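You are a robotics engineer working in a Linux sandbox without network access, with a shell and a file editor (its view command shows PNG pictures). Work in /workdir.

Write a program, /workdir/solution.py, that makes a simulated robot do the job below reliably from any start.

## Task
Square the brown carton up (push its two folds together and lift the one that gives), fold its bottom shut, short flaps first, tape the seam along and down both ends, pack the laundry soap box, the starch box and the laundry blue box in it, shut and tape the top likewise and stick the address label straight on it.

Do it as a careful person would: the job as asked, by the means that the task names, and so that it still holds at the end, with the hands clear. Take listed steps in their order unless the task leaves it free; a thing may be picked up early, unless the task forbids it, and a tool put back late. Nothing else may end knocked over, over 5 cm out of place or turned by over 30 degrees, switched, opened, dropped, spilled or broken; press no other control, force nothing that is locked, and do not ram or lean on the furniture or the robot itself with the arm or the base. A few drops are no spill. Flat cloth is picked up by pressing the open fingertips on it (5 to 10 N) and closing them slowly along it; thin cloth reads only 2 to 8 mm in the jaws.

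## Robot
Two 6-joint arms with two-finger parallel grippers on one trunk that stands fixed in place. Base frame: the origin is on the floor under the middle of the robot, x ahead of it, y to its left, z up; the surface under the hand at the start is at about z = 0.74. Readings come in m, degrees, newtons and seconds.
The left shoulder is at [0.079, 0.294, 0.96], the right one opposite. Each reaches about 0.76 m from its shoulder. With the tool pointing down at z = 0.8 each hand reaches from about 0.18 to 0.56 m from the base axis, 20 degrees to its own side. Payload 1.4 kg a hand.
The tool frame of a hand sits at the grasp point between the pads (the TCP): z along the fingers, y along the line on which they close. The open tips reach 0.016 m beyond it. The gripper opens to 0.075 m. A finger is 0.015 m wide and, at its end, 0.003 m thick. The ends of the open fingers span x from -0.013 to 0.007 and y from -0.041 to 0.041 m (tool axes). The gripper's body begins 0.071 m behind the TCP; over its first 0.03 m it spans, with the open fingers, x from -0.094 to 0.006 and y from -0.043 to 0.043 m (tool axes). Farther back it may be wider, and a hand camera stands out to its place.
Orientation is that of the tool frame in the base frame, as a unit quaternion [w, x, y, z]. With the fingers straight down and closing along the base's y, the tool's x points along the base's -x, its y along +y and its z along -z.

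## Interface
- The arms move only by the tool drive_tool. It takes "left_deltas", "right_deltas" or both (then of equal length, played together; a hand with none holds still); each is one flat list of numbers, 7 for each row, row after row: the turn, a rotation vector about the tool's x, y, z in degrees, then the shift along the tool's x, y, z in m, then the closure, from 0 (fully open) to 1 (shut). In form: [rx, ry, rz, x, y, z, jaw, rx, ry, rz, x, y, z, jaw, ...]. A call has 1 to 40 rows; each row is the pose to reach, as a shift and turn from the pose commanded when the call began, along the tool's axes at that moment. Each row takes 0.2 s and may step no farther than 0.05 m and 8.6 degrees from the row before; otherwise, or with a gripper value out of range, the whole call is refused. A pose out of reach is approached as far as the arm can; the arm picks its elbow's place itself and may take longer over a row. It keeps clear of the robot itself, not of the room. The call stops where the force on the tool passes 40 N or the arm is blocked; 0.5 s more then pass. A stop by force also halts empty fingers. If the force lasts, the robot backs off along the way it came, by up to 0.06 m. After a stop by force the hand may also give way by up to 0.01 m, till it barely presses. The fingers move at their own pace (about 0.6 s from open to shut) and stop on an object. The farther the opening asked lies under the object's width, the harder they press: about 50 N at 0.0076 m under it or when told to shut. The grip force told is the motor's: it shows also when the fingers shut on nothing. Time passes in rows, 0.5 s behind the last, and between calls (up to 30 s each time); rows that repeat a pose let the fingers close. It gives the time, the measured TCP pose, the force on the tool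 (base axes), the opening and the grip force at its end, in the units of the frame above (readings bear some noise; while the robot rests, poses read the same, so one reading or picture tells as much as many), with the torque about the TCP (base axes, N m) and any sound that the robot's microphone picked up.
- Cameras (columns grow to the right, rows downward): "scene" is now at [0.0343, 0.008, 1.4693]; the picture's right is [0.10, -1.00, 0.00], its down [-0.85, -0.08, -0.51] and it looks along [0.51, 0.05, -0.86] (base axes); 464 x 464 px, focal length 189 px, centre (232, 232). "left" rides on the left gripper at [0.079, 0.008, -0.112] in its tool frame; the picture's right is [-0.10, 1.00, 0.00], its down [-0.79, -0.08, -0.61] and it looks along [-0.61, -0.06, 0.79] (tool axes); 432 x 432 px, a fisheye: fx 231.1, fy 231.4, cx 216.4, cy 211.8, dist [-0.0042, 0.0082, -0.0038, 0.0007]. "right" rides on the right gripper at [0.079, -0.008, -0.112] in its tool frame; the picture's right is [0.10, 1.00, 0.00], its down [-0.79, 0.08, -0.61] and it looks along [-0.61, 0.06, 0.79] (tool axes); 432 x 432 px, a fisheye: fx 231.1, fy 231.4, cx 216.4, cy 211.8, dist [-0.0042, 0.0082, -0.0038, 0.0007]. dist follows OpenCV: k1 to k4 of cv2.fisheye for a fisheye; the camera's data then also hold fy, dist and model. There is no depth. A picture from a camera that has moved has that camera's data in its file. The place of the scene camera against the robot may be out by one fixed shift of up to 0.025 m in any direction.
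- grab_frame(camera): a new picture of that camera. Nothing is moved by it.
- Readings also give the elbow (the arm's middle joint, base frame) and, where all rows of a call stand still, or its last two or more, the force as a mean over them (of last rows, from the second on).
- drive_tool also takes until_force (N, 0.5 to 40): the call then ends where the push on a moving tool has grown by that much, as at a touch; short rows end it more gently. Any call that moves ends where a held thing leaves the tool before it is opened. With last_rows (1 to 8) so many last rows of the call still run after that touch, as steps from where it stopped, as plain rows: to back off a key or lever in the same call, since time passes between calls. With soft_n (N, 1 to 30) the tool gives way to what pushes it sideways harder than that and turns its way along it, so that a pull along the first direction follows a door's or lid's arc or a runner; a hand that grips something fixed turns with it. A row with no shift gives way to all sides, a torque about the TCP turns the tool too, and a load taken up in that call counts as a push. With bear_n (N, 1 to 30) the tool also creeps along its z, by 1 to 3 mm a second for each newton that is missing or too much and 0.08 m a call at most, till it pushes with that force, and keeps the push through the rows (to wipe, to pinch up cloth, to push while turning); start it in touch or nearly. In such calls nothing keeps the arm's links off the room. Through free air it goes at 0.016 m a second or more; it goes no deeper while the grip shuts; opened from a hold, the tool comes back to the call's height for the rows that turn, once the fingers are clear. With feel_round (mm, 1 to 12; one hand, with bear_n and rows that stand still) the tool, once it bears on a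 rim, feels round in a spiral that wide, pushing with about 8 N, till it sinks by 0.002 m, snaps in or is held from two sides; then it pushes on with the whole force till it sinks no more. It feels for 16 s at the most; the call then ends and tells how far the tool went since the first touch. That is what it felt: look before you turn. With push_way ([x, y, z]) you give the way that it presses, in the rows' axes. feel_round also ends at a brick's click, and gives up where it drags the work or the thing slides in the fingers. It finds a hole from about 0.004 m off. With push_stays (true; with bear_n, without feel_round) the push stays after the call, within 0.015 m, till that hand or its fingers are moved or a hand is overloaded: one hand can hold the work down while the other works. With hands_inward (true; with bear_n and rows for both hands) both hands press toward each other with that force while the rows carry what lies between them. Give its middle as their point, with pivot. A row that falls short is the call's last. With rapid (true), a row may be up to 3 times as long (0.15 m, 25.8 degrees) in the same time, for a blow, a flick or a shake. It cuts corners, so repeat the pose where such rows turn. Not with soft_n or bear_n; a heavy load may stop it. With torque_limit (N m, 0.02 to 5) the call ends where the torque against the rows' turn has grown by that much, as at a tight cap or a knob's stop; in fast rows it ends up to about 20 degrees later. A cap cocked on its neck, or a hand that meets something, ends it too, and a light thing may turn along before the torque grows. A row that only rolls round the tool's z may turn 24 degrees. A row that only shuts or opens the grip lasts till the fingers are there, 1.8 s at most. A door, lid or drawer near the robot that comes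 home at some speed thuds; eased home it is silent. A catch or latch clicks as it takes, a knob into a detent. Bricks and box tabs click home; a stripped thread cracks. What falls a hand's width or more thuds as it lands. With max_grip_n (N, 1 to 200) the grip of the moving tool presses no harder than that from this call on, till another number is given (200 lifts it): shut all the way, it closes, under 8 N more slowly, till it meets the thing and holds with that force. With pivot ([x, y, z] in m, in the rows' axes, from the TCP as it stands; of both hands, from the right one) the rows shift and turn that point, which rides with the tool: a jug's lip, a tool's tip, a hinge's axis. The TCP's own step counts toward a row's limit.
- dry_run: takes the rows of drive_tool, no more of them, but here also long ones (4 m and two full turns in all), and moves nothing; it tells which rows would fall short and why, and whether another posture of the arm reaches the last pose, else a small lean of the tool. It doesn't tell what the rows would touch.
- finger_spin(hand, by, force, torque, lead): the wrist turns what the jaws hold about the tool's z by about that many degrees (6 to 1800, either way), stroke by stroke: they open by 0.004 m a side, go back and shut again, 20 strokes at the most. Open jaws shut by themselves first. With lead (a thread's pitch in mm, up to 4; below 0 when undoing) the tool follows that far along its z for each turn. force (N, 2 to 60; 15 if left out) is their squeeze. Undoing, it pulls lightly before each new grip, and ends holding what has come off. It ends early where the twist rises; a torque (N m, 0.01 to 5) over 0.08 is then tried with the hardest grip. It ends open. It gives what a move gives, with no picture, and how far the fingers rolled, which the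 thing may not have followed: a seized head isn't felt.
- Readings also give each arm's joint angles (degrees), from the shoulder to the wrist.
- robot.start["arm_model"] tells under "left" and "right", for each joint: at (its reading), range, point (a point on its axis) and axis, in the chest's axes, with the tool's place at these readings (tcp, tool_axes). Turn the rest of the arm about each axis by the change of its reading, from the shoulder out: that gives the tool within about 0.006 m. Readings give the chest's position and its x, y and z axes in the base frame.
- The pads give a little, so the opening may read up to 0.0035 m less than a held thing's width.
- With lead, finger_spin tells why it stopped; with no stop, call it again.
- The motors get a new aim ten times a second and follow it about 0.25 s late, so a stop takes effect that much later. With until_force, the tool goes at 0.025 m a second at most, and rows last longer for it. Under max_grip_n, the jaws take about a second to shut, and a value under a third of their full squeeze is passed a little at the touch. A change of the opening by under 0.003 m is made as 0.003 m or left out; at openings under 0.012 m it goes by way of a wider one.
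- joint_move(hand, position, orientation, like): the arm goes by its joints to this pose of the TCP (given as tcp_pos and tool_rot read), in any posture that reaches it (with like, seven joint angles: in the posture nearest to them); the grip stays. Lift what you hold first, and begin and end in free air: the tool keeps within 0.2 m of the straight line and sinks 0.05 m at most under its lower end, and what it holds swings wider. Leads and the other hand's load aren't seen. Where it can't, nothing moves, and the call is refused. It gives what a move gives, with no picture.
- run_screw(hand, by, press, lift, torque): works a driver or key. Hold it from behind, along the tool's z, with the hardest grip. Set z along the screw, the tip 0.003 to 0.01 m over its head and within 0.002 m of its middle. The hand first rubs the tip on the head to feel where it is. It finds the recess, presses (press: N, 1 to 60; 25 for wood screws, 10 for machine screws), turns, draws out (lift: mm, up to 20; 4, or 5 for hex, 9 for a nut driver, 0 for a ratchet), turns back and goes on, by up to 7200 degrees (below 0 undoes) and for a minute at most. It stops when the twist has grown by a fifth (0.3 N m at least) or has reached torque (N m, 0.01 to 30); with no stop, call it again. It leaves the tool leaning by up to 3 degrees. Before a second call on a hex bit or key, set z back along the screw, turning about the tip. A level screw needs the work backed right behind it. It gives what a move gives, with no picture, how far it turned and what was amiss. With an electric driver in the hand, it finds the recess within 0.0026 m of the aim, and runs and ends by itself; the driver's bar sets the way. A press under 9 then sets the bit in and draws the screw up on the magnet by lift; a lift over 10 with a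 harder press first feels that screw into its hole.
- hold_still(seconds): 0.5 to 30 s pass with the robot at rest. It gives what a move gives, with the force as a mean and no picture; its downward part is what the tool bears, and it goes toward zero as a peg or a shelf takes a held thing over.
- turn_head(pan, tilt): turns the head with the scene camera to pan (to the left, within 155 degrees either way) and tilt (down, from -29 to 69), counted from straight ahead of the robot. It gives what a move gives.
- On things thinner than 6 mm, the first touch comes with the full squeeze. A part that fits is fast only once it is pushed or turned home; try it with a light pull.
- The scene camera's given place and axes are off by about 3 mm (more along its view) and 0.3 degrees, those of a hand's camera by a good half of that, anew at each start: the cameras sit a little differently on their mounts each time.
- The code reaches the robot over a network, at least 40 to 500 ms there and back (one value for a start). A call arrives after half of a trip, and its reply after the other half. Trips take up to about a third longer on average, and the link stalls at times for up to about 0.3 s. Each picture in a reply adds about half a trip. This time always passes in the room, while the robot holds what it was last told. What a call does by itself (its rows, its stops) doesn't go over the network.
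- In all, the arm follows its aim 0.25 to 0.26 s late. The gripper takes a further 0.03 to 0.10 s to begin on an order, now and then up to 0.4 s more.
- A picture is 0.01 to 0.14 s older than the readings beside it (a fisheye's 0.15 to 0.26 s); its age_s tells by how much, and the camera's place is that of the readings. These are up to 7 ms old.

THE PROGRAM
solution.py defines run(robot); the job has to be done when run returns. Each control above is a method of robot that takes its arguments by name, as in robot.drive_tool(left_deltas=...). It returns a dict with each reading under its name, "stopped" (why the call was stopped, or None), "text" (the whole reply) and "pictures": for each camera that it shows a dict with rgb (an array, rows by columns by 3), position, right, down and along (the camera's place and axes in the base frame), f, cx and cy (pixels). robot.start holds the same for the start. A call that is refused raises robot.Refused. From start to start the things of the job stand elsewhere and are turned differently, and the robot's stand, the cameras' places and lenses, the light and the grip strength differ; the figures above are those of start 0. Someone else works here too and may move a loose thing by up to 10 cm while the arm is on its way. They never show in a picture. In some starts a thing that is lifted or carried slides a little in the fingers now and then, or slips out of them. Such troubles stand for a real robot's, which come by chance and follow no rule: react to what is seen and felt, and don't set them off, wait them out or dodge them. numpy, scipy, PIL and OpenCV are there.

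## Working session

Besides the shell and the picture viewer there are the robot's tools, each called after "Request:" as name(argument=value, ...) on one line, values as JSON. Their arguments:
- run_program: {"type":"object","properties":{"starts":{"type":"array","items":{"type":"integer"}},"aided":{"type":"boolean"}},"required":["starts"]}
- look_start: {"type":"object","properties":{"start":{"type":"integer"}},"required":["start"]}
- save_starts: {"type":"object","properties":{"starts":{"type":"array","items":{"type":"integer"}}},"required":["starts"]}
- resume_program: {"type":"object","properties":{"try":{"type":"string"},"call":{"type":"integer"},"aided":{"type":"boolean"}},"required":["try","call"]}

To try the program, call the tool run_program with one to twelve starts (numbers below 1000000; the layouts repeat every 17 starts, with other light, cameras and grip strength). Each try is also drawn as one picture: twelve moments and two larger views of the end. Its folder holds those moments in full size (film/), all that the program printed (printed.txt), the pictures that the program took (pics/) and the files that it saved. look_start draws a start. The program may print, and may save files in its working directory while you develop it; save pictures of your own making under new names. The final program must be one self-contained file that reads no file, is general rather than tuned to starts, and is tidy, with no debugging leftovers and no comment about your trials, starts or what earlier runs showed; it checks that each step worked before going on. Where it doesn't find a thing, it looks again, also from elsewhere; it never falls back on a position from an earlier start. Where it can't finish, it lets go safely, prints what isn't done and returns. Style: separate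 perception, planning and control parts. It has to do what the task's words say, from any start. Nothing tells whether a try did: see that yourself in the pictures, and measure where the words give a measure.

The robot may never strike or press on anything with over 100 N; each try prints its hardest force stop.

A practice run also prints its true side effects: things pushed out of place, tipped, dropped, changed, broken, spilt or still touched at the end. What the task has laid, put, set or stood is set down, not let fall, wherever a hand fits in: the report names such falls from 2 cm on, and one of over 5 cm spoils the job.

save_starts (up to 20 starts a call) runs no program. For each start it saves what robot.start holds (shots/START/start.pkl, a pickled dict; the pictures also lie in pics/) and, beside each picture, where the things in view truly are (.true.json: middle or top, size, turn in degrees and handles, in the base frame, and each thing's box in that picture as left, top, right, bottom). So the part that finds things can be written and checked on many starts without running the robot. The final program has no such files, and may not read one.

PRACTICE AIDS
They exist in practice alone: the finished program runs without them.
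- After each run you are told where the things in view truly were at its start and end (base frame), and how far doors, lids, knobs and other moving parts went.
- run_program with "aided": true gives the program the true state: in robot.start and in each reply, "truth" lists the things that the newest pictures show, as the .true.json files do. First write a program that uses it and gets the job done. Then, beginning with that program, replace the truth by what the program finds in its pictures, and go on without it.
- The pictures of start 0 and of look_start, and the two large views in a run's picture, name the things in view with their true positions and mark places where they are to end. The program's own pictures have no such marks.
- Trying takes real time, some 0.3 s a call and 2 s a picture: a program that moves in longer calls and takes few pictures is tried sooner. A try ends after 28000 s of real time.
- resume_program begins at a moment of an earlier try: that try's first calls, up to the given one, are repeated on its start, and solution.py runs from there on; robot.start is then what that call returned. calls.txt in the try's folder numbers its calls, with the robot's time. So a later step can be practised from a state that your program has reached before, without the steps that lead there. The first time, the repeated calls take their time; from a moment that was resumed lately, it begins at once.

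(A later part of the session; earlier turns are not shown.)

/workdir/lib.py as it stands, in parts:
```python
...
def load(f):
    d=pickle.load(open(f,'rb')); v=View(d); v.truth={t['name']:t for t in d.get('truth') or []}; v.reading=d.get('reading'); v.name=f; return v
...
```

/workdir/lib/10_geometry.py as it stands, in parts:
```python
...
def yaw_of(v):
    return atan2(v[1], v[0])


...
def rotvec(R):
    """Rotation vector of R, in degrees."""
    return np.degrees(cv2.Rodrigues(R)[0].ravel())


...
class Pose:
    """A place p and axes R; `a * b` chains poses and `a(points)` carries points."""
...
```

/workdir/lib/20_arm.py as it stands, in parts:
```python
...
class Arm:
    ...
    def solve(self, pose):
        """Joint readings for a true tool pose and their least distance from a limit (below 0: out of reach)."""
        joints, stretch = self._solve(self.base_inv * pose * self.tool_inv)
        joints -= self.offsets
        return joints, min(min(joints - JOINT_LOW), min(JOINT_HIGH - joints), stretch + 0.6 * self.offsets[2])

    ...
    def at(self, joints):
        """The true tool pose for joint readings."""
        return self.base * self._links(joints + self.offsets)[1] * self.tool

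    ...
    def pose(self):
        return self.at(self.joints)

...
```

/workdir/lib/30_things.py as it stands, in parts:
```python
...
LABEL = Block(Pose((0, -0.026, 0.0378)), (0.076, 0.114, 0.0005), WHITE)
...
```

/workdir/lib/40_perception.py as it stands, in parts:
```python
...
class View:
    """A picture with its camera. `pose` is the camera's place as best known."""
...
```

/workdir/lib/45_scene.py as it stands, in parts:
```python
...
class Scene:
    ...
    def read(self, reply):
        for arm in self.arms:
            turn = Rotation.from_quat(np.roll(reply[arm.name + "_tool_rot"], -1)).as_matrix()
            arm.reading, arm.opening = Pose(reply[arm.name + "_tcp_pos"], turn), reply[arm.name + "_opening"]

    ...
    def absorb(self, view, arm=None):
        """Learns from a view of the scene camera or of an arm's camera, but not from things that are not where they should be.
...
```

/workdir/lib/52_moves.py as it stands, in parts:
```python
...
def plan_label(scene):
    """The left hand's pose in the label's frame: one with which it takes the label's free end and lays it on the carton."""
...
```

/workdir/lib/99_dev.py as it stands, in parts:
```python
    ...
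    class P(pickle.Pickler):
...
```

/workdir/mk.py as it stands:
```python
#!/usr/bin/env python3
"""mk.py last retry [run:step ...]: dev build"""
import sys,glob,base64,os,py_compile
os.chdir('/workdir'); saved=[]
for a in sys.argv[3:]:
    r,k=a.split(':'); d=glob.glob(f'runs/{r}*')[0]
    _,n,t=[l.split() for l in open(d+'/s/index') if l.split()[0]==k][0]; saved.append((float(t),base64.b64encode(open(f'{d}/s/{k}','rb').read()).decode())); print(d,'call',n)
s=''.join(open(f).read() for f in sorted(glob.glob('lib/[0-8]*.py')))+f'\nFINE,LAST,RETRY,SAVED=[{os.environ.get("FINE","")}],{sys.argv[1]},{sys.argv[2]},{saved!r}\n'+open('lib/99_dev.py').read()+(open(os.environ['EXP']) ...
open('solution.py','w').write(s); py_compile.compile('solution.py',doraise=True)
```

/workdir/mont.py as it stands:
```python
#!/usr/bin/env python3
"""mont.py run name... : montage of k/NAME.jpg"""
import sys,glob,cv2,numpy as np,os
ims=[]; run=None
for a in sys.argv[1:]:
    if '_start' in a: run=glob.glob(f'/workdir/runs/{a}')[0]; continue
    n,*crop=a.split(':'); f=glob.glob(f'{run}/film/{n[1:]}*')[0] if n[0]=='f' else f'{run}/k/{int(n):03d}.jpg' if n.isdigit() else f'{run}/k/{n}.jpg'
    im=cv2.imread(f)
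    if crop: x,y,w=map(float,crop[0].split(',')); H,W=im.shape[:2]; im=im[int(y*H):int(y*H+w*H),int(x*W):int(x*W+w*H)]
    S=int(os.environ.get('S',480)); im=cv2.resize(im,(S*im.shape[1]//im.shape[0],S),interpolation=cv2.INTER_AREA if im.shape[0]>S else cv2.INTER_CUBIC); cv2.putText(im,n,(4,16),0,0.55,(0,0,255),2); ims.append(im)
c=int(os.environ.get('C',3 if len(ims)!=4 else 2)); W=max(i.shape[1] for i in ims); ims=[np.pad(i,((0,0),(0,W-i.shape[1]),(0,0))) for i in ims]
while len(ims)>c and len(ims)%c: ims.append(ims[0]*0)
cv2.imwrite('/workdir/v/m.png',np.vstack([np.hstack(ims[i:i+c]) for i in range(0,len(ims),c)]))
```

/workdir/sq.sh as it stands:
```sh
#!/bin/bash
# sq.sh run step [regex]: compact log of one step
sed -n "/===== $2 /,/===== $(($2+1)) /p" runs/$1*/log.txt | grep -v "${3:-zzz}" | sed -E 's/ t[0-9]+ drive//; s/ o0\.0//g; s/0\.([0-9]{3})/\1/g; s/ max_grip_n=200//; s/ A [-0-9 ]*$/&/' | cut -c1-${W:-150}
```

```bash
cd /workdir; ./mk.py 30 1
```

```text
(no output)
```

Request:
run_program(starts=[0,1,4,5], aided=true)

```text
start 0: the program ran to its end; ended at 537 s after 278 calls; force stops 0; side effects: order carton left top is still touched; order gun is still touched; picture: runs/085_start0/film.png
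truly, at the start (base frame, m): brown carton middle [0.445, -0.088, 0.742], turned -88.0 degrees; laundry soap box middle [0.358, 0.17, 0.755], turned -145.0 degrees; brown carton inside top [0.403, -0.09, 0.813], turned -88.0 degrees; starch box middle [0.535, 0.088, 0.758], turned -168.0 degrees; laundry blue box middle [0.346, 0.267, 0.757], turned 44.0 degrees; address label middle [0.499, 0.217, 0.815], turned -71.0 degrees; brown carton left bottom flap middle [0.364, -0.061, 0.748], turned to 0.0 degrees (shut 90.0, open 0.0); label feeder middle [0.523, 0.225, 0.777], turned -71.0 degrees; brown carton front bottom flap middle [0.361, -0.092, 0.742], turned to 0.0 degrees (shut 90.0, open 0.0); brown carton left wall middle [0.444, -0.058, 0.748], turned to 2.0 degrees (shut 90.0, open 0.0); brown carton back bottom flap middle [0.366, -0.231, 0.751], turned to 0.0 degrees (shut 90.0, open 0.0); brown carton back wall middle [0.45, -0.228, 0.751], turned to 178.0 degrees (shut 90.0, open 0.0); brown carton left top flap middle [0.524, -0.055, 0.748], turned to 0.0 degrees (shut 90.0, open 0.0); brown carton front top flap middle [0.529, -0.085, 0.742], turned to 0.0 degrees (shut 90.0, open 0.0); brown carton back top flap middle [0.534, -0.225, 0.751], turned to 0.0 degrees (shut 90.0, open 0.0)
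truly, at the end (base frame, m): brown carton middle [0.255, 0.503, 0.884], turned 5.0 degrees; laundry soap box middle [0.356, 0.175, 0.755], turned -140.0 degrees; starch box middle [0.539, 0.092, 0.758], turned -169.0 degrees; laundry blue box middle [0.337, 0.261, 0.757], turned 57.0 degrees; address label middle [0.499, 0.217, 0.815], turned -71.0 degrees; blue tape gun middle [0.499, -0.608, 0.823], turned 22.0 degrees; brown carton front bottom flap middle [0.249, 0.583, 0.868], turned to 25.8 degrees (shut 90.0, open 0.0); brown carton left wall middle [0.16, 0.495, 0.806], turned to 89.2 degrees (shut 90.0, open 0.0); brown carton front top flap middle [0.263, 0.42, 0.884], turned to 1.4 degrees (shut 90.0, open 0.0); brown carton left top flap middle [0.167, 0.415, 0.806], turned to 1.4 degrees (shut 90.0, open 0.0); brown carton back bottom flap middle [0.258, 0.579, 0.763], turned to 39.0 degrees (shut 90.0, open 0.0); brown carton back wall middle [0.266, 0.504, 0.741], turned to 90.8 degrees (shut 90.0, open 0.0); brown carton back top flap middle [0.273, 0.421, 0.747], turned to 9.0 degrees (shut 90.0, open 0.0); brown carton right top flap middle [0.368, 0.433, 0.82], turned to 1.3 degrees (shut 90.0, open 0.0)
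truly, parts that move: brown carton left bottom flap turns from 90 (shut) to 0 (open) degrees: 0 at the start, 0 to 141.8 on the way, 85.1 at the end; brown carton front bottom flap turns from 90 (shut) to 0 (open) degrees: 0 at the start, -1.5 to 43.6 on the way, 25.8 at the end; brown carton left wall turns from 90 (shut) to 0 (open) degrees: 2 at the start, 2 to 135 on the way, 89.2 at the end; brown carton back bottom flap turns from 90 (shut) to 0 (open) degrees: 0 at the start, -18 to 90.3 on the way, 39 at the end; brown carton back wall turns from 90 (shut) to 0 (open) degrees: 178 at the start, 45 to 178 on the way, 90.8 at the end; brown carton left top flap turns from 90 (shut) to 0 (open) degrees: 0 at the start, -0.9 to 2.7 on the way, 1.4 at the end; brown carton front top flap turns from 90 (shut) to 0 (open) degrees: 0 at the start, -0.3 to 1.6 on the way, 1.4 at the end; brown carton back top flap turns from 90 (shut) to 0 (open) degrees: 0 at the start, 0 to 25.7 on the way, 9 at the end
Mishap: a move was stopped: stopped in row 6 (right hand): the held thing left the tool; the commanded pose is now the measured one
Mishap: a move was stopped: stopped in row 13 (left hand): the held thing left the tool; the commanded pose is now the measured one
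Mishap: no hand can press on the carton
Mishap: can't make out how the carton lies
Mishap: no hand can hold the seam
FAILED 7 tape the bottom no hand can hold the seam

start 1: the program ran to its end; ended at 248 s after 107 calls; force stops 0; side effects: none; picture: runs/085_start1/film.png
truly, at the start (base frame, m): laundry soap box middle [0.372, 0.26, 0.755], turned -2.0 degrees; brown carton inside top [0.504, -0.099, 0.813], turned -122.0 degrees; starch box middle [0.349, -0.026, 0.758], turned 8.0 degrees; laundry blue box middle [0.432, 0.166, 0.757], turned -160.0 degrees; address label middle [0.57, 0.127, 0.815], turned -57.0 degrees; brown carton back bottom flap middle [0.394, -0.195, 0.751], turned to 0.0 degrees (shut 90.0, open 0.0); brown carton back wall middle [0.465, -0.24, 0.751], turned to 178.0 degrees (shut 90.0, open 0.0); brown carton front bottom flap middle [0.469, -0.077, 0.742], turned to 0.0 degrees (shut 90.0, open 0.0); brown carton left bottom flap middle [0.488, -0.054, 0.748], turned to 0.0 degrees (shut 90.0, open 0.0); brown carton left wall middle [0.556, -0.096, 0.748], turned to 2.0 degrees (shut 90.0, open 0.0); label feeder middle [0.592, 0.142, 0.777], turned -57.0 degrees; brown carton back top flap middle [0.536, -0.285, 0.751], turned to 0.0 degrees (shut 90.0, open 0.0); brown carton left top flap middle [0.623, -0.139, 0.748], turned to 0.0 degrees (shut 90.0, open 0.0); blue tape gun middle [0.488, -0.453, 0.769], turned 5.0 degrees
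truly, at the end (base frame, m): laundry soap box middle [0.372, 0.26, 0.755], turned -2.0 degrees; brown carton inside top [0.463, -0.151, 0.813], turned -117.0 degrees; starch box middle [0.349, -0.026, 0.758], turned 8.0 degrees; laundry blue box middle [0.432, 0.166, 0.757], turned -160.0 degrees; address label middle [0.57, 0.127, 0.815], turned -57.0 degrees; brown carton back bottom flap middle [0.363, -0.257, 0.751], turned to 0.0 degrees (shut 90.0, open 0.0); brown carton front bottom flap middle [0.426, -0.132, 0.742], turned to 0.0 degrees (shut 90.0, open 0.0); brown carton right bottom flap middle [0.352, -0.285, 0.744], turned to -0.0 degrees (shut 90.0, open 0.0); brown carton left bottom flap middle [0.443, -0.107, 0.748], turned to 0.0 degrees (shut 90.0, open 0.0); brown carton back wall middle [0.437, -0.295, 0.751], turned to 178.0 degrees (shut 90.0, open 0.0); brown carton right wall middle [0.424, -0.322, 0.744], turned to 2.0 degrees (shut 90.0, open 0.0); brown carton left wall middle [0.514, -0.143, 0.748], turned to 2.0 degrees (shut 90.0, open 0.0); brown carton back top flap middle [0.512, -0.333, 0.751], turned to 0.0 degrees (shut 90.0, open 0.0); brown carton front top flap middle [0.575, -0.208, 0.742], turned to 0.0 degrees (shut 90.0, open 0.0); brown carton left top flap middle [0.585, -0.179, 0.748], turned to 0.0 degrees (shut 90.0, open 0.0)
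truly, parts that move: brown carton back bottom flap turns from 90 (shut) to 0 (open) degrees: 0 at the start, 0 to 0 on the way, 0 at the end; brown carton back wall turns from 90 (shut) to 0 (open) degrees: 178 at the start, 178 to 178 on the way, 178 at the end; brown carton front bottom flap turns from 90 (shut) to 0 (open) degrees: 0 at the start, 0 to 0 on the way, 0 at the end; brown carton left bottom flap turns from 90 (shut) to 0 (open) degrees: 0 at the start, 0 to 0 on the way, 0 at the end; brown carton left wall turns from 90 (shut) to 0 (open) degrees: 2 at the start, 2 to 2 on the way, 2 at the end; brown carton back top flap turns from 90 (shut) to 0 (open) degrees: 0 at the start, 0 to 0 on the way, 0 at the end; brown carton left top flap turns from 90 (shut) to 0 (open) degrees: 0 at the start, 0 to 0 on the way, 0 at the end; brown carton right top flap turns from 90 (shut) to 0 (open) degrees: -0 at the start, -0 to -0 on the way, -0 at the end
Mishap: the carton is not where it should be
Mishap: can't make out how the carton lies
Mishap: can't make out how the carton lies
Mishap: can't make out how the carton lies
Mishap: can't make out how the carton lies
FAILED 2 square the carton up can't make out how the carton lies

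start 4: the program ran to its end; ended at 253 s after 105 calls; force stops 1, the hardest at 40 N; side effects: none; picture: runs/085_start4/film.png
truly, at the start (base frame, m): brown carton middle [0.47, -0.187, 0.742], turned -85.0 degrees; laundry soap box middle [0.387, 0.256, 0.755], turned -7.0 degrees; brown carton inside top [0.428, -0.191, 0.813], turned -85.0 degrees; starch box middle [0.484, 0.056, 0.758], turned 106.0 degrees; laundry blue box middle [0.477, -0.032, 0.757], turned 16.0 degrees; address label middle [0.588, 0.15, 0.815], turned -97.0 degrees; brown carton left bottom flap middle [0.388, -0.165, 0.748], turned to 0.0 degrees (shut 90.0, open 0.0); brown carton front bottom flap middle [0.387, -0.195, 0.742], turned to 0.0 degrees (shut 90.0, open 0.0); brown carton left wall middle [0.467, -0.157, 0.748], turned to 2.0 degrees (shut 90.0, open 0.0); brown carton back bottom flap middle [0.4, -0.334, 0.751], turned to 0.0 degrees (shut 90.0, open 0.0); brown carton left top flap middle [0.547, -0.149, 0.748], turned to 0.0 degrees (shut 90.0, open 0.0); brown carton back wall middle [0.484, -0.326, 0.751], turned to 178.0 degrees (shut 90.0, open 0.0); brown carton front top flap middle [0.554, -0.179, 0.742], turned to 0.0 degrees (shut 90.0, open 0.0); brown carton back top flap middle [0.567, -0.318, 0.751], turned to 0.0 degrees (shut 90.0, open 0.0)
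truly, at the end (base frame, m): brown carton middle [0.429, -0.394, 0.742], turned -106.0 degrees; laundry soap box middle [0.387, 0.256, 0.755], turned -7.0 degrees; brown carton inside top [0.388, -0.382, 0.813], turned -106.0 degrees; starch box middle [0.484, 0.056, 0.758], turned 106.0 degrees; laundry blue box middle [0.477, -0.032, 0.757], turned 16.0 degrees; address label middle [0.588, 0.15, 0.815], turned -97.0 degrees; brown carton right wall middle [0.392, -0.523, 0.805], turned to 61.9 degrees (shut 90.0, open 0.0); brown carton back wall middle [0.411, -0.457, 0.869], turned to 118.1 degrees (shut 90.0, open 0.0); brown carton right bottom flap middle [0.315, -0.501, 0.804], turned to -0.0 degrees (shut 90.0, open 0.0); brown carton right top flap middle [0.469, -0.544, 0.805], turned to 1.3 degrees (shut 90.0, open 0.0); brown carton back bottom flap middle [0.331, -0.434, 0.875], turned to -9.4 degrees (shut 90.0, open 0.0); brown carton back top flap middle [0.492, -0.48, 0.869], turned to 0.0 degrees (shut 90.0, open 0.0); blue tape gun middle [0.464, -0.629, 0.769], turned 30.0 degrees; brown carton front bottom flap middle [0.348, -0.371, 0.743], turned to 1.2 degrees (shut 90.0, open 0.0); brown carton front top flap middle [0.51, -0.416, 0.742], turned to 1.0 degrees (shut 90.0, open 0.0); brown carton left wall middle [0.448, -0.327, 0.806], turned to 61.9 degrees (shut 90.0, open 0.0)
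truly, parts that move: brown carton left bottom flap turns from 90 (shut) to 0 (open) degrees: 0 at the start, 0 to 8.8 on the way, 1.4 at the end; brown carton front bottom flap turns from 90 (shut) to 0 (open) degrees: 0 at the start, 0 to 1.3 on the way, 1.2 at the end; brown carton left wall turns from 90 (shut) to 0 (open) degrees: 2 at the start, 2 to 135 on the way, 61.9 at the end; brown carton back bottom flap turns from 90 (shut) to 0 (open) degrees: 0 at the start, -23.7 to 0 on the way, -9.4 at the end; brown carton left top flap turns from 90 (shut) to 0 (open) degrees: 0 at the start, -0.8 to 0 on the way, -0.8 at the end; brown carton back wall turns from 90 (shut) to 0 (open) degrees: 178 at the start, 45 to 178 on the way, 118.1 at the end; brown carton front top flap turns from 90 (shut) to 0 (open) degrees: 0 at the start, 0 to 1 on the way, 1 at the end; brown carton back top flap turns from 90 (shut) to 0 (open) degrees: 0 at the start, 0 to 0 on the way, 0 at the end
Mishap: a move was stopped: stopped in row 20 (right hand): the force on the tool passed its limit at 40 N (the readings are from after the stop); the commanded pose is now the measured one
Mishap: the carton is not where it should be
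Mishap: the carton is not where it should be
Mishap: the carton is not where it should be
Mishap: the carton is not where it should be
FAILED 3 stand the carton bottom up the carton is not where it should be

start 5: the program ran to its end; ended at 1023 s after 537 calls; force stops 0; side effects: none; picture: runs/085_start5/film.png
truly, at the start (base frame, m): brown carton middle [0.431, -0.103, 0.742], turned -56.0 degrees; laundry soap box middle [0.341, 0.11, 0.755], turned -89.0 degrees; brown carton inside top [0.396, -0.127, 0.813], turned -56.0 degrees; starch box middle [0.489, 0.152, 0.758], turned 89.0 degrees; laundry blue box middle [0.408, 0.132, 0.757], turned -81.0 degrees; address label middle [0.597, 0.08, 0.815], turned -90.0 degrees; brown carton left bottom flap middle [0.347, -0.123, 0.748], turned to 0.0 degrees (shut 90.0, open 0.0); brown carton front bottom flap middle [0.361, -0.15, 0.742], turned to 0.0 degrees (shut 90.0, open 0.0); brown carton left wall middle [0.414, -0.078, 0.748], turned to 2.0 degrees (shut 90.0, open 0.0); brown carton back bottom flap middle [0.438, -0.266, 0.751], turned to 0.0 degrees (shut 90.0, open 0.0); brown carton left top flap middle [0.481, -0.034, 0.748], turned to 0.0 degrees (shut 90.0, open 0.0); brown carton front top flap middle [0.5, -0.057, 0.742], turned to 0.0 degrees (shut 90.0, open 0.0); brown carton back wall middle [0.508, -0.22, 0.751], turned to 178.0 degrees (shut 90.0, open 0.0); brown carton back top flap middle [0.578, -0.173, 0.751], turned to 0.0 degrees (shut 90.0, open 0.0); label feeder middle [0.623, 0.08, 0.777], turned -90.0 degrees
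truly, at the end (base frame, m): brown carton middle [0.545, -0.171, 0.79], turned -54.0 degrees; address label middle [0.597, 0.08, 0.815], turned -90.0 degrees; brown carton back wall middle [0.434, -0.262, 0.79], turned to 92.8 degrees (shut 90.0, open 0.0); blue tape gun middle [0.493, -0.501, 0.769], turned 5.0 degrees
truly, parts that move: brown carton left bottom flap turns from 90 (shut) to 0 (open) degrees: 0 at the start, 0 to 140.4 on the way, 89.7 at the end; brown carton front bottom flap turns from 90 (shut) to 0 (open) degrees: 0 at the start, -1.5 to 90.4 on the way, 90 at the end; brown carton left wall turns from 90 (shut) to 0 (open) degrees: 2 at the start, 2 to 135 on the way, 87.2 at the end; brown carton back bottom flap turns from 90 (shut) to 0 (open) degrees: 0 at the start, -19.1 to 90.3 on the way, 90 at the end; brown carton left top flap turns from 90 (shut) to 0 (open) degrees: 0 at the start, 0 to 134.7 on the way, 90 at the end; brown carton front top flap turns from 90 (shut) to 0 (open) degrees: 0 at the start, -26.4 to 90.3 on the way, 90.3 at the end; brown carton back wall turns from 90 (shut) to 0 (open) degrees: 178 at the start, 45 to 178 on the way, 92.8 at the end; brown carton back top flap turns from 90 (shut) to 0 (open) degrees: 0 at the start, 0 to 90.4 on the way, 90 at the end
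Mishap: a move was stopped: out of reach
done 18
```

```bash
cd /workdir; for r in runs/085*; do echo $r; grep -E "MISHAP|FAILED|=====" $r/log.txt | sed -E 's/# ===== //; s/ [a-z ]+ real / r/' | tr '\n' '|' | cut -c1-900; echo; done
```

```text
runs/085_start0
0 0 r0|5 1 r13|21 2 r57|44 3 r136|57 4 r183|63 5 r204|69 6 r228|100 7 r342|108 # MISHAP a move was stopped: stopped in row 6 (right hand): the held thing left the tool; the commanded pose is now the measured one|166 # MISHAP a move was stopped: stopped in row 13 (left hand): the held thing left the tool; the commanded pose is now the measured one|234 # MISHAP no hand can press on the carton|252 # MISHAP can't make out how the carton lies|275 # MISHAP no hand can hold the seam|275 # FAILED Failed('no hand can hold the seam') |

runs/085_start1
0 0 r0|5 1 r14|21 2 r60|47 # MISHAP the carton is not where it should be|55 # MISHAP can't make out how the carton lies|72 # MISHAP can't make out how the carton lies|88 # MISHAP can't make out how the carton lies|104 # MISHAP can't make out how the carton lies|104 # FAILED Failed("can't make out how the carton lies") |

runs/085_start4
0 0 r0|5 1 r11|22 2 r51|46 3 r136|53 # MISHAP a move was stopped: stopped in row 20 (right hand): the force on the tool passed its limit at 40 N (the readings are from after the stop); the commanded pose is now the measured one|66 # MISHAP the carton is not where it should be|78 # MISHAP the carton is not where it should be|90 # MISHAP the carton is not where it should be|102 # MISHAP the carton is not where it should be|102 # FAILED Failed('the carton is not where it should be') |

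runs/085_start5
0 0 r0|5 1 r13|21 2 r55|45 3 r138|59 4 r189|65 5 r211|71 6 r235|103 7 r345|204 8 r640|216 9 r686|228 10 r740|266 11 r821|304 12 r898|343 13 r978|349 14 r998|355 15 r1019|387 16 r1135|465 # MISHAP a move was stopped: out of reach|492 17 r1489|519 18 r1568|537 r1605|
```

```bash
cd /workdir; W=160 ./sq.sh 085_start5 17 | cut -c1-150; ls runs/085_start5/k | grep -E '^(49|50|51).*jpg' | tr '\n' ' '
```

```text
492 # ===== 17 stick the label on real 1489
492 # plan_label left c0.0 yaw=0 tilt=14 camera=-1 (0s)
493 L27 L[442 048 844 F -0 2 2 o26.0] 
494 look left carton 15/0.92 [-12 -13 1] A 88 90 90 90 90 90 90 90 90
495 L3 L[462 045 841 F -1 1 2 o26.0] 
496 L2 L[461 046 836 F -0 -1 -1 o26.0] 
497 L2 L[461 047 837 F 1 -1 -3 o26.0] 
498 look left carton 18/0.92 [-12 -13 1] A 88 90 90 90 90 90 90 90 90
499 L5 L[487 043 842 F -1 1 2 o26.0] 
500 L2 L[487 044 838 F -0 0 1 o26.0] 
501 L2 L[486 044 837 F -2 1 3 o26.0] 
502 L2 L[486 044 838 F -1 1 -1 o26.0] 
503 L1 L[486 045 838 F -0 -1 -1] 
504 L30 L[449 026 975 F 0 0 -2] 
505 look left carton 27/0.87 [-12 -13 1] A 88 90 90 90 90 90 90 90 90
506 L8 L[386 -197 900 F -1 2 1] 
507 look left carton 127/0.72 [-10 -11 1] A 88 90 90 90 90 90 90 90 90
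508 L3 L[382 -211 909 F 0 1 2] 
509 L2 L[384 -210 913 F -0 1 2] 
510 L2 L[384 -210 913 F 0 -0 0] 
511 L15 L[386 -197 865 F -3 2 5] 
511 # plan_touch right c0.0 azimuth=8.71 tilt=10 (0s)
512 R14 R[525 -217 889 F 0 -1 1] 
513 R7 R[525 -215 857 F 1 0 13] 
514 L4 L[385 -199 873 F 0 -1 2 o13.8] 
515 L12 L[359 -157 901 F 1 -1 -2 o14.3] 
516 L36 L[166 542 1.085 F -0 0 -0 o14.3] 
517 R40 R[553 -214 874 F 1 1 0] 
518 R5 R[556 -215 931 F -5 -1 -1] 
519 look right gun 32/0.15 [-14 -16 -0] carton 98/0.82 [-11 -13 1] A 88 90 90 90 90 90 90 90 90
519 # ===== 18 put the tape gun back real 1568
490.jpg 494.jpg 498.jpg 505.jpg 507.jpg 519.jpg 
```

```bash
cd /workdir; ./mont.py 085_start5 2 494 498 505 507 519; grep -n "feeder" runs/085_start5/log.txt | cut -c1-120 | head
```

```text
334:269 look left feeder 86/0.91 [-13 -9 0] starch 52/0.87 [-13 -11 -1] blue 58/0.67 [-14 -10 -0] A 87 90 90 90 90 0 0 0
336:271 look left feeder 92/0.89 [-13 -9 0] starch 62/0.86 [-13 -10 -1] blue 64/0.67 [-14 -10 -0] A 87 90 90 90 90 0 0 0
342:277 look left feeder 103/0.82 [-13 -10 0] starch 58/0.85 [-13 -9 -2] blue 64/0.69 [-14 -10 -0] A 87 90 90 90 90 0 0 
643:521 look right gun 146/0.74 [-11 -14 -0] carton 62/0.85 [-11 -12 1] feeder 33/0.35 A 88 90 90 90 90 90 90 90 90
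645:523 look right gun 131/0.64 [-11 -15 -0] carton 54/0.84 [-11 -12 0] feeder 16/0.15 A 88 90 90 90 90 90 90 90 90
650:528 look right gun 85/0.79 [-10 -15 1] carton 69/0.81 [-11 -12 0] feeder 33/0.39 A 88 90 90 90 90 90 90 90 90
652:530 look right gun 83/0.84 [-12 -13 1] carton 60/0.80 [-11 -12 1] feeder 11/0.34 A 88 90 90 90 90 90 90 90 90[ WARN:0@0.014] global loadsave.cpp:275 findDecoder imread_('/workdir/runs/085_start5/k/002.jpg'): can't open/read file: check file path/integrity
Traceback (most recent call last):
  File "/workdir/./mont.py", line 10, in <module>
    S=int(os.environ.get('S',480)); im=cv2.resize(im,(S*im.shape[1]//im.shape[0],S),interpolation=cv2.INTER_AREA if im.shape[0]>S else cv2.INTER_CUBIC); cv2.putText(im,n,(4,16),0,0.55,(0,0,255),2); ims.append(im)
                                                        ^^^^^^^^
AttributeError: 'NoneType' object has no attribute 'shape'
```

View /workdir/v/m.png

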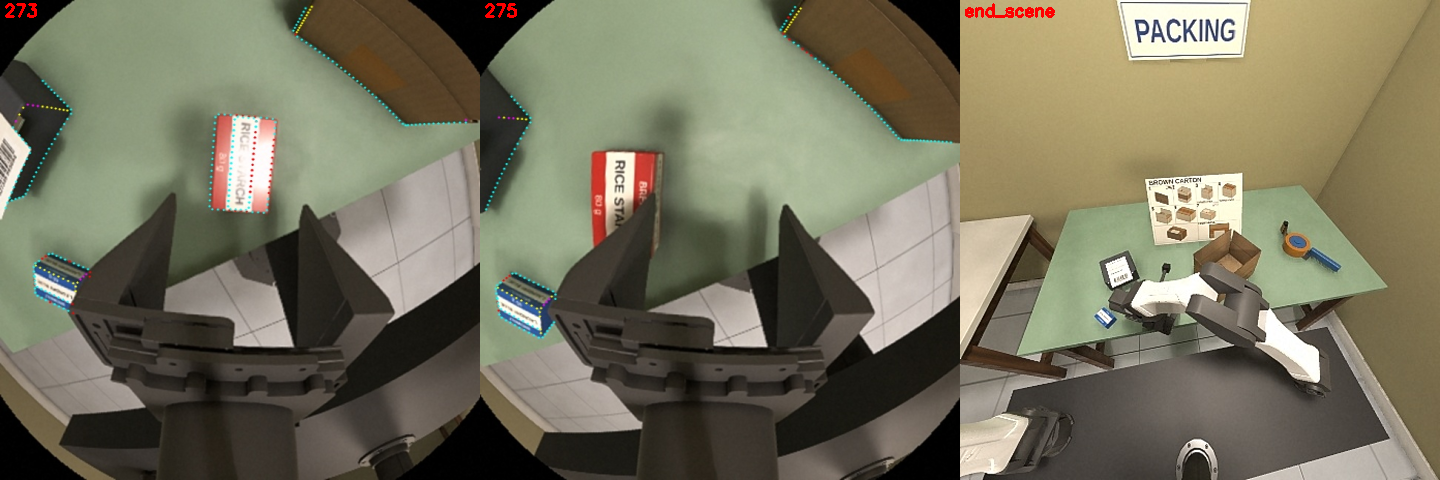

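```bash
cd /workdir; ./mont.py 085_start5 494 498 505 507 519 490 && echo ok
```

```text
ok
```

View /workdir/v/m.png

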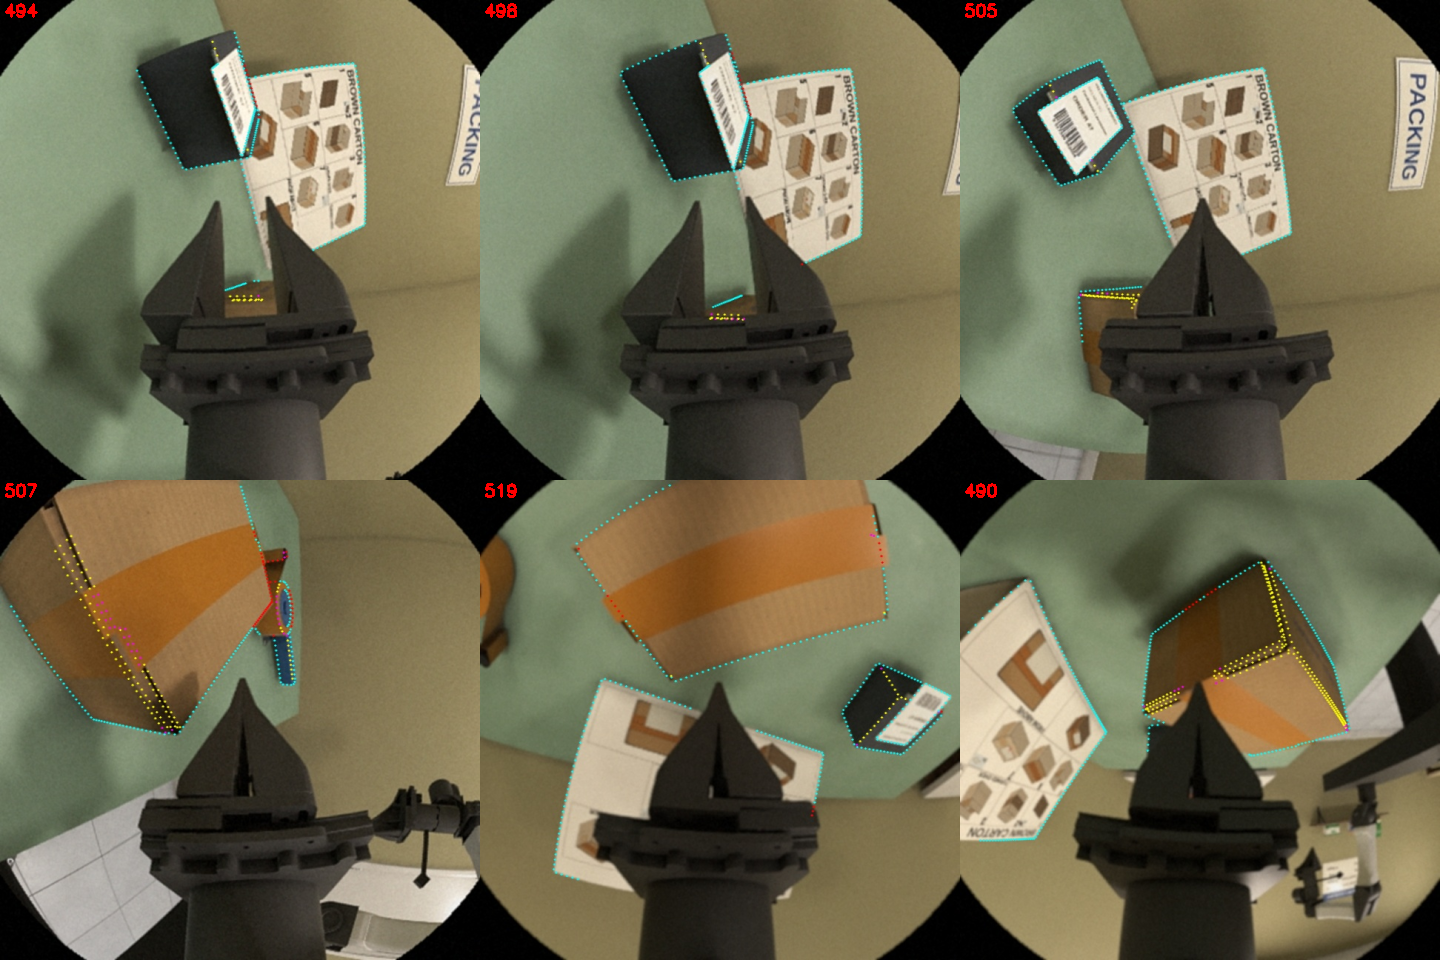

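```bash
cd /workdir; cat > ld.py <<'EOF'
from dev import *
import dev, io, zlib
class SPY:
    say=staticmethod(print); roller=staticmethod(lambda *a:0)
dev.SPY=SPY
def thaw(b):
    u=pickle.Unpickler(io.BytesIO(zlib.decompress(b))); u.persistent_load=lambda n: None if n=='@robot' else getattr(dev,n); return u.load()
def shot(run,n):
    f=glob.glob(f'/workdir/runs/{run}/k/{n:03d}_*.pkl')[0]; P=pickle.load(open(f,'rb')); S=thaw(P['scene'])
    return S,View(P),{'left':S.left,'right':S.right}.get(f[:-4].split('_')[-1]),{t['name']:t for t in P['truth']}
def state(run,k): return thaw(open(f'/workdir/runs/{run}/s/{k}','rb').read())[2]
EOF
python3 - <<'EOF'
from ld import *
S,v,a,T=shot('085_start5',498)
S.absorb(v,a); g=plan_label(S).plan
t=S.feeder.pose*LABEL.pose*Pose((0,-0.025,0))*g
print('feeder',S.feeder.pose.p,yaw_of(S.feeder.pose.x),'target',t.p,'pose',a.pose.p,'reading',a.reading.p,'joints',a.joints,a.solve(t))
print(a.values); print(rotvec(t.R.T@a.pose.R), g.p, a.at(a.solve(t)[0]).p)
EOF
sed -n '/^class Arm/,/def solve/p' lib/20_arm.py
```

```text
feeder [0.611 0.069 0.778] -90.30544168929981 target [0.5   0.07  0.818] pose [0.461 0.039 0.82 ] reading [0.461 0.046 0.837] joints [ 50.367  52.254 126.663 -74.24  133.976 -90.135] (array([ 44.138,  51.879, 121.267, -67.332, 134.023, -78.904]), np.float64(20.668113281629843))
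[-0.003 -0.006 -0.003  0.066 -0.53   0.241 -0.197  0.779 -0.621  3.542 -2.159  2.1   -0.    -0.    -0.    -0.224 -0.143 -0.025]
[-1.364 -6.235 11.947] [-0.    -0.06   0.003] [0.5   0.07  0.818]
class Arm:
    """An arm's kinematics. `values` tells how it truly stands against its readings: base, joints and tool."""

    SPREAD = vec(0.012, 0.006, 0.006, *[0.8] * 3, 0.7, 0.8, 0.8, 2.5, 1.8, 2.2, *[0.002] * 3, *[0.5] * 3)
    DRIFT = vec(*[0.0005] * 3, *[0.0] * 3, 0.1, 0.15, 0.15, 0.5, 0.4, 0.4, *[0.0005] * 3, *[0.1] * 3)

    def __init__(self, name):
        self.name = name
        self.side = 1.0 if name == "left" else -1.0
        self.mount = vec(0.06, 0.3 * self.side, 0.96)
        self.reading = Pose()
        self.opening = FULL_OPENING
        self.set(np.zeros(len(self.SPREAD)))

    def set(self, values):
        self.values = values
        self.base = nudge(values[:6]).shifted(self.mount)
        self.offsets = values[6:12]
        self.tool = nudge(values[12:])
        self.base_inv, self.tool_inv = self.base.inv(), self.tool.inv()

    def _solve(self, pose):
        wrist = pose.p - pose.R @ TCP_FROM_WRIST
        azimuth = yaw_of(wrist)
        c, s = cos(azimuth), sin(azimuth)
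        (x0, y0, z0), (x1, y1, z1), (x2, y2, z2) = pose.R.tolist()
        swing = math.degrees(math.asin(max(-1.0, min(1.0, c * z1 - s * z0))))
        pitch = (atan2(c * z0 + s * z1, z2) + 45) % 360 - 45
        cp, sp = cos(pitch), sin(pitch)
        out, up = math.hypot(wrist[0], wrist[1]) - 0.02 - WRIST_LINK * sp, wrist[2] - WRIST_LINK * cp
        span = math.hypot(out, up)
        cosine = (span ** 2 - UPPER_ARM ** 2 - FOREARM ** 2) / (2 * UPPER_ARM * FOREARM)
        bend = math.degrees(math.acos(max(-1.0, min(1.0, cosine))))
        shoulder = atan2(out, up) - atan2(FOREARM * sin(bend), UPPER_ARM + FOREARM * cos(bend))
        elbow = bend + FOREARM_CRANK
        roll = atan2(sp * y2 - cp * (c * y0 + s * y1), cp * (c * x0 + s * x1) - sp * x2)
        joints = vec(-self.side * azimuth, shoulder, elbow, pitch - shoulder - elbow, 90 + self.side * swing, -self.side * roll)
        return joints, 1000 * (UPPER_ARM + FOREARM - 0.003 - span)

    def _links(self, joints):
        out = heading(-self.side * joints[0])
        across = vec(-out[1], out[0], 0.0)

        def lean(degrees):
            return sin(degrees) * out + cos(degrees) * Z

        pitch = joints[1] + joints[2] + joints[3]
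        shoulder = 0.02 * out
        elbow = shoulder + UPPER_ARM * lean(joints[1])
        knuckle = elbow + FOREARM * lean(joints[1] + joints[2] - FOREARM_CRANK)
        wrist = knuckle + WRIST_LINK * lean(pitch)
        swing = self.side * (joints[4] - 90)
        z, x = cos(swing) * lean(pitch) + sin(swing) * across, lean(pitch + 90)
        R = rot(z, -self.side * joints[5]) @ np.array([x, cross(z, x), z]).T
        return np.array([shoulder, elbow, knuckle, wrist]), Pose(wrist + R @ TCP_FROM_WRIST, R)

    def solve(self, pose):
```

```bash
cd /workdir; sed -n '/^45[0-9] /,/^468 /p' runs/085_start5/log.txt | grep -v "look" | tail -12 | cut -c1-420; grep -h "short by" runs/08*/log.txt runs/07*/log.txt | sed -E 's/.*!!//' | cut -c1-330 | awk '!s[substr($0,1,25)]++' | head -6
```

```text
458 t850 drive R3 R[0.324 0.003 0.971 F -3 4 -4 o21.7]  !! heard: rip
459 # roll -116 -10 57 | bel -114 -2 -8 | true -113 -3 -13 L 58 ax -2 0 | fix -4 5 -1 grip -0 -2 1
460 t852 drive R4 R[0.327 0.003 0.958 F -4 4 -2 o21.7]  !! heard: rip
461 # roll -116 -25 56 | bel -114 2 -24 | true -112 -1 -28 L 57 ax -2 -1 | fix -4 4 -2 grip -0 -2 1
462 t854 drive R3 R[0.327 0.001 0.944 F -5 4 -2 o21.7]  !! heard: rip
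463 # roll -116 -40 55 | bel -114 1 -40 | true -112 1 -44 L 57 ax -1 -1 | fix -4 3 -2 grip -0 -2 1
464 t856 drive R3 R[0.330 -0.003 0.933 F -4 5 -3 o21.7]  !! heard: snap, rip
465 t858 drive R11 R[0.312 0.014 1.010 F 0 1 -9 o21.7]  !! right hand out of reach, approached as far as the arm can: row 10 (row 10: the arm would meet the other arm; short by 0.016 m and 0.0 degrees)
465 # MISHAP a move was stopped: out of reach
466 t860 hold_ seconds=1 
467 t861 drive L30 L[0.504 -0.155 0.855 F 2 -1 13 o0.0]  !! left hand out of reach, approached as far as the arm can: row 1 (row 1: the arm would meet the other arm; short by 0.033 m and 1.0 degrees)
468 t863 drive L4 until_force=20 L[0.506 -0.103 0.839 F 0 -0 2 o0.0] 
 right hand out of reach, approached as far as the arm can: row 9 (row 9: the arm would meet the other arm; short by 0.004 m and 0.0 degrees)
 left hand out of reach, approached as far as the arm can: row 1 (row 1: the arm would meet the other arm; short by 0.033 m and 1.0 degrees)
```

```bash
cd /workdir; sed -n '/===== 7/,/^17[0-9] /p' runs/085_start0/log.txt | grep -v "# roll" | sed -E 's/ t[0-9]+ drive//; s/ o0\.0//g; s/0\.([0-9]{3})/\1/g; s/ max_grip_n=200//' | cut -c1-170 | awk 'NR<=26 || NR>=42' | head -64
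```

```text
100 # ===== 7 tape the bottom real 342
101 R25 R[444 -629 837 F 1 -2 -0 o50.0] 
102 look right gun 128/0.77 [1 3 0] A 87 88 52 86 32 0 0 0 0
103 R3 R[449 -622 802 F 0 1 1 o50.0] 
104 look right gun 118/0.73 [1 5 0] A 87 88 52 86 32 0 0 0 0
105 R2 R[450 -621 794 F 0 -0 1 o50.0] 
106 R3 R[459 -616 766 F 1 -1 -0 o50.0] 
107 R1 R[458 -617 765 F -3 3 1 o21.7] 
108 R6 R[467 -616 833 F -2 2 -1]  !! stopped in row 6 (right hand): the held thing left the tool; the commanded pose is now the measured one
108 # MISHAP a move was stopped: stopped in row 6 (right hand): the held thing left the tool; the commanded pose is now the measured one
109 t228 hold_ seconds=1 
110 L20 L[116 522 1.001 F -0 -0 -1 o19.6] 
111 R13 R[115 -516 998 F 1 0 -1] 
112 look scene carton 82/0.82 [-1 7 1] A 87 88 52 86 32 0 0 0 0
113 t237 turn_ pan=-10 tilt=50 
114 look scene carton 81/0.83 [-1 7 1] A 87 88 52 86 32 0 0 0 0
115 t239 turn_ pan=-10 tilt=50 
115 # plan_view left c0.0 azimuth=180 elevation=60 distance=0.34 roll=0 aside=-22 (0s)
116 L31 L[255 -165 1.018 F 0 5 -1] 
117 look left carton 134/0.81 [-1 6 1] A 87 88 52 86 32 0 0 0 0
117 look left carton 124/0.67 [-1 6 1] A 87 89 10 80 32 0 0 0 0
117 # plan_view right c0.1 azimuth=180 elevation=60 distance=0.24 roll=-45 aside=-22 (0s)
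118 L32 L[113 529 1.003 F 1 0 1] 
119 R13 R[408 -606 843 F -1 3 1] 
120 look right gun 126/0.69 [-1 3 0] A 87 89 10 80 32 0 0 0 0
121 R13 R[117 -517 995 F 0 -1 0] 
136 R31 R[501 -272 1.079 F 3 0 -2 o21.7] B88,65,89,33 @373 -209 870 y-50 t96
137 look right gun 65/0.89 [3 8 4] carton 27/0.12 [-21 10 -10] starch 11/0.00 [-3 10 -0] A 90 90 90 90 90 0 0 0 0
138 R4 R[495 -262 1.065 F 3 -1 -3 o21.7] 
139 look right leaflet 60/0.41 gun 58/0.90 [2 8 4] carton 38/0.05 [-21 10 -10] feeder 45/0.09 starch 16/0.00 [-3 10 -0] A 90 90 90 90 90 0 0 0 0
140 R2 R[491 -258 1.065 F 2 -1 -4 o21.7] @374 -209 870 y-50 t96
141 look right leaflet 61/0.41 gun 57/0.91 [2 8 4] carton 33/0.01 [-22 10 -10] feeder 43/0.12 starch 16/0.00 [-3 10 -0] A 90 90 90 90 90 0 0 0 0
142 R6 R[488 -250 1.066 F 6 -4 -3 o21.7] 
143 look right leaflet 60/0.43 gun 62/0.91 [1 7 3] carton 33/0.00 [-22 10 -10] feeder 41/0.32 starch 16/0.00 [-3 10 -0] A 90 90 90 90 90 0 0 0 0
144 R5 R[484 -243 1.064 F 6 -7 -2 o22.0] T0,15,0,1 @374 -208 869 y-50 t96
145 look right leaflet 61/0.41 gun 63/0.90 [-1 8 2] carton 33/0.00 [-22 9 -9] feeder 39/0.41 starch 18/0.00 [-3 10 -0] A 90 90 90 90 90 0 0 0 0
146 R4 R[482 -240 1.078 F 5 -7 -7 o22.0] @371 -207 869 y-51 t96
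147 look right gun 62/0.90 [-0 8 2] carton 31/0.00 [-19 8 -9] starch 13/0.00 [-3 10 -0] A 90 90 90 90 90 0 0 0 0
148 R4 R[481 -240 1.095 F 5 -7 -7 o22.0] @370 -207 869 y-52 t96
149 look right gun 62/0.90 [-3 5 0] carton 22/0.81 [-14 8 -9] A 89 90 90 90 90 0 0 0 0
150 R5 R[492 -229 1.116 F -0 -4 -4 o22.0] B88,64,89,33 T0,16,0,1 @370 -207 868 y-52 t96
151 look right gun 62/0.91 [-3 5 0] A 89 90 90 90 90 0 0 0 0
152 R4 R[485 -232 1.124 F 2 -2 -7 o22.0] 
153 look right gun 63/0.89 [-4 5 1] A 89 90 90 90 90 0 0 0 0
154 R3 R[478 -226 1.126 F 5 -3 -3 o22.0] 
155 look right gun 63/0.90 [-4 5 2] A 89 90 90 90 90 0 0 0 0
156 R3 R[472 -218 1.125 F 4 -5 -2 o22.0] 
157 look right gun 63/0.89 [-5 5 2] A 89 90 90 90 90 0 0 0 0
158 R6 R[472 -214 1.116 F 3 -5 -3 o22.0] B88,65,89,33 @371 -207 868 y-52 t96
159 look right gun 63/0.87 [-4 5 3] A 89 90 90 90 90 0 0 0 0
160 R5 R[462 -203 1.112 F 8 -5 1 o22.0] @370 -207 868 y-52 t96
161 look right gun 64/0.85 [-6 6 4] A 89 90 90 90 90 0 0 0 0
162 R5 R[449 -190 1.107 F 11 -8 0 o22.4] B88,66,89,33 @365 -206 868 y-54 t95
163 look right gun 60/0.85 [-6 5 4] carton 29/0.92 [-9 8 -8] A 89 90 90 90 90 0 0 0 0
164 R6 R[435 -172 1.101 F 12 -11 1 o23.1] B88,67,89,33 T-1,16,0,1 @352 -202 868 y-59 t95
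165 look right gun 60/0.85 [-6 5 5] carton 34/0.30 [4 4 -8] A 89 90 90 90 90 0 0 0 0
166 L13 L[360 -055 969 F 1 -2 0 o27.6] sq90 B87,45,86,32 T1,6,0,1 @267 -073 859 y-72 t90 !! stopped in row 13 (left hand): the held thing left the tool; the commanded pos
166 # MISHAP a move was stopped: stopped in row 13 (left hand): the held thing left the tool; the commanded pose is now the measured one
167 t337 hold_ seconds=1 @267 -072 859 y-72 t90
168 L20 L[126 522 994 F -0 1 0 o27.6] B83,27,83,26 @389 414 893 y-33 t166
169 R37 R[439 -630 822 F -2 3 -4 o21.7] 
170 R5 R[449 -627 773 F -3 3 -3 o21.7] 
```

```bash
cd /workdir; grep -E "^(12[2-9]|13[0-5]) " runs/085_start0/log.txt | grep -E "L\[|left" | cut -c1-140; sed -n '/===== 2/,/^73 /p' runs/085_start1/log.txt | sed -E 's/ t[0-9]+ drive//; s/ o0\.0//g; s/0\.([0-9]{3})/\1/g; s/ max_grip_n=200//; s/ 0 0 0 0 0 0 0 0$//' | cut -c1-170 | head -44;  ./mont.py 085_start0 117 085_start1 $(ls runs/085_start1/k | grep -E '^0(4[6-9]|5[0-9]).jpg' | sed 's/.jpg//' | head -5)
```

```text
130 # plan_pincer left c1.0 tilt=59 along=-0.055 (0s)
131 t284 drive L21 L[0.371 -0.107 1.012 F -1 2 1 o74.9] 
132 look left gun 24/0.36 [1 3 2] carton 125/0.49 [-2 6 1] A 87 88 9 80 32 0 0 0 0
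133 t285 drive L2 L[0.375 -0.101 1.005 F 2 -3 1 o74.9] 
134 t292 drive L27 L[0.385 -0.083 0.924 F -2 8 30 o33.6] B88,64,89,33 T0,13,0,1 @0.372 -0.209 0.870 y-50 t96
135 look left leaflet 74/0.12 carton 54/0.43 [-20 10 -10] A 90 90 90 90 90 0 0 0 0
21 # ===== 2 square the carton up real 60
21 # plan_squaring left c24.4 fore=30 turn=30 lean=22 high_lean=55 right c0.0 fore=15 turn=0 lean=38 high_lean=35 (5s)
22 L23 L[616 -010 801 F 3 -1 -2] 
23 look left carton 89/0.90 [12 2 -1] feeder 73/0.91 [12 0 1] A 2
24 R14 R[393 -341 798 F 0 -0 0] sq2 B0,0,0,0 T0,0,0,0 @539 -122 742 y-122 t0
25 look right carton 101/0.82 [11 0 -1] A 2
26 L4 R4 L[594 -021 767 F 7 -2 -1] R[397 -341 765 F -2 0 1] 
27 look left carton 93/0.92 [12 -0 -1] feeder 39/0.91 A 2
28 look right carton 93/0.91 [11 0 -1] A 2
29 L2 R2 L[599 -021 769 F -5 3 1] R[397 -343 752 F -2 1 2] 
30 L2 L[598 -021 763 F 0 -0 0] 
31 L11 until_force=8 L[599 -021 757 F 3 -1 2]  !! stopped in row 9 (left hand): the force on the tool changed by as much as was asked; the commanded pose now lies on the 
32 R11 until_force=8 R[397 -342 747 F -2 -2 1]  !! stopped in row 9 (right hand): the force on the tool changed by as much as was asked; the commanded pose now lies on th
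33 L2 R2 L[596 -025 762 F 2 -0 -2] R[398 -344 752 F -0 0 -3] 
34 L2 R2 L[591 -027 760 F 5 -2 -0] R[401 -339 755 F 0 0 -0] 
35 L2 R2 L[593 -029 762 F -5 2 0] R[401 -338 755 F 1 -1 -2] 
36 L2 L[595 -030 764 F -7 4 2] 
37 L4 R4 L[590 -035 760 F 0 4 1] R[408 -326 758 F -3 -1 2] @540 -120 742 y-122 t0
37 # touch -0012425126756937521 -00024498314610388316 3383160480280737 [-3.66   1.881  1.516] [ 8.084  5.449 -0.48 ]
38 L9 R9 L[543 -076 758 F -2 0 2] R[421 -301 795 F 0 -0 -1] @499 -170 742 y-116 t0
39 L10 R10 L[567 -073 770 F -3 2 1] R[429 -304 856 F 0 0 -2] @500 -171 742 y-117 t0
40 L10 R10 L[559 -127 760 F -2 1 2] R[461 -293 889 F -4 0 1] 
41 R4 R[451 -298 874 F 1 -0 1] 
42 L7 L[593 -086 792 F 0 -1 -1] @501 -170 742 y-117 t0
43 L26 L[108 521 1.002 F -1 1 1] 
44 R13 R[506 -219 833 F -1 -1 1] 
45 R18 R[425 -350 916 F 0 -0 -1] 
46 look scene carton 76/0.28 [29 -40 -1] A 80
47 look scene carton 60/0.21 [29 -40 -1] A 80
47 # MISHAP the carton is not where it should be
48 t104 hold_ seconds=1 
49 R10 R[111 -506 1.002 F 0 -0 -2] 
50 look scene carton 61/0.24 [29 -40 -1] A 80
51 t109 turn_ pan=-10 tilt=50 
52 look scene carton 68/0.30 [-28 -34 -1] A 87
53 t112 turn_ pan=-10 tilt=50 
53 # plan_view right c0.1 azimuth=180 elevation=60 distance=0.34 roll=45 aside=-22 (0s)
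54 R25 R[333 -173 975 F -1 -0 1] 
55 look right carton 136/0.39 [-105 -27 142] A 87
55 # MISHAP can't make out how the carton lies
56 t122 hold_ seconds=1 
57 R25 R[105 -505 1.006 F -0 1 -1] 
58 look scene  A 87
59 t130 turn_ pan=-10 tilt=50 
```

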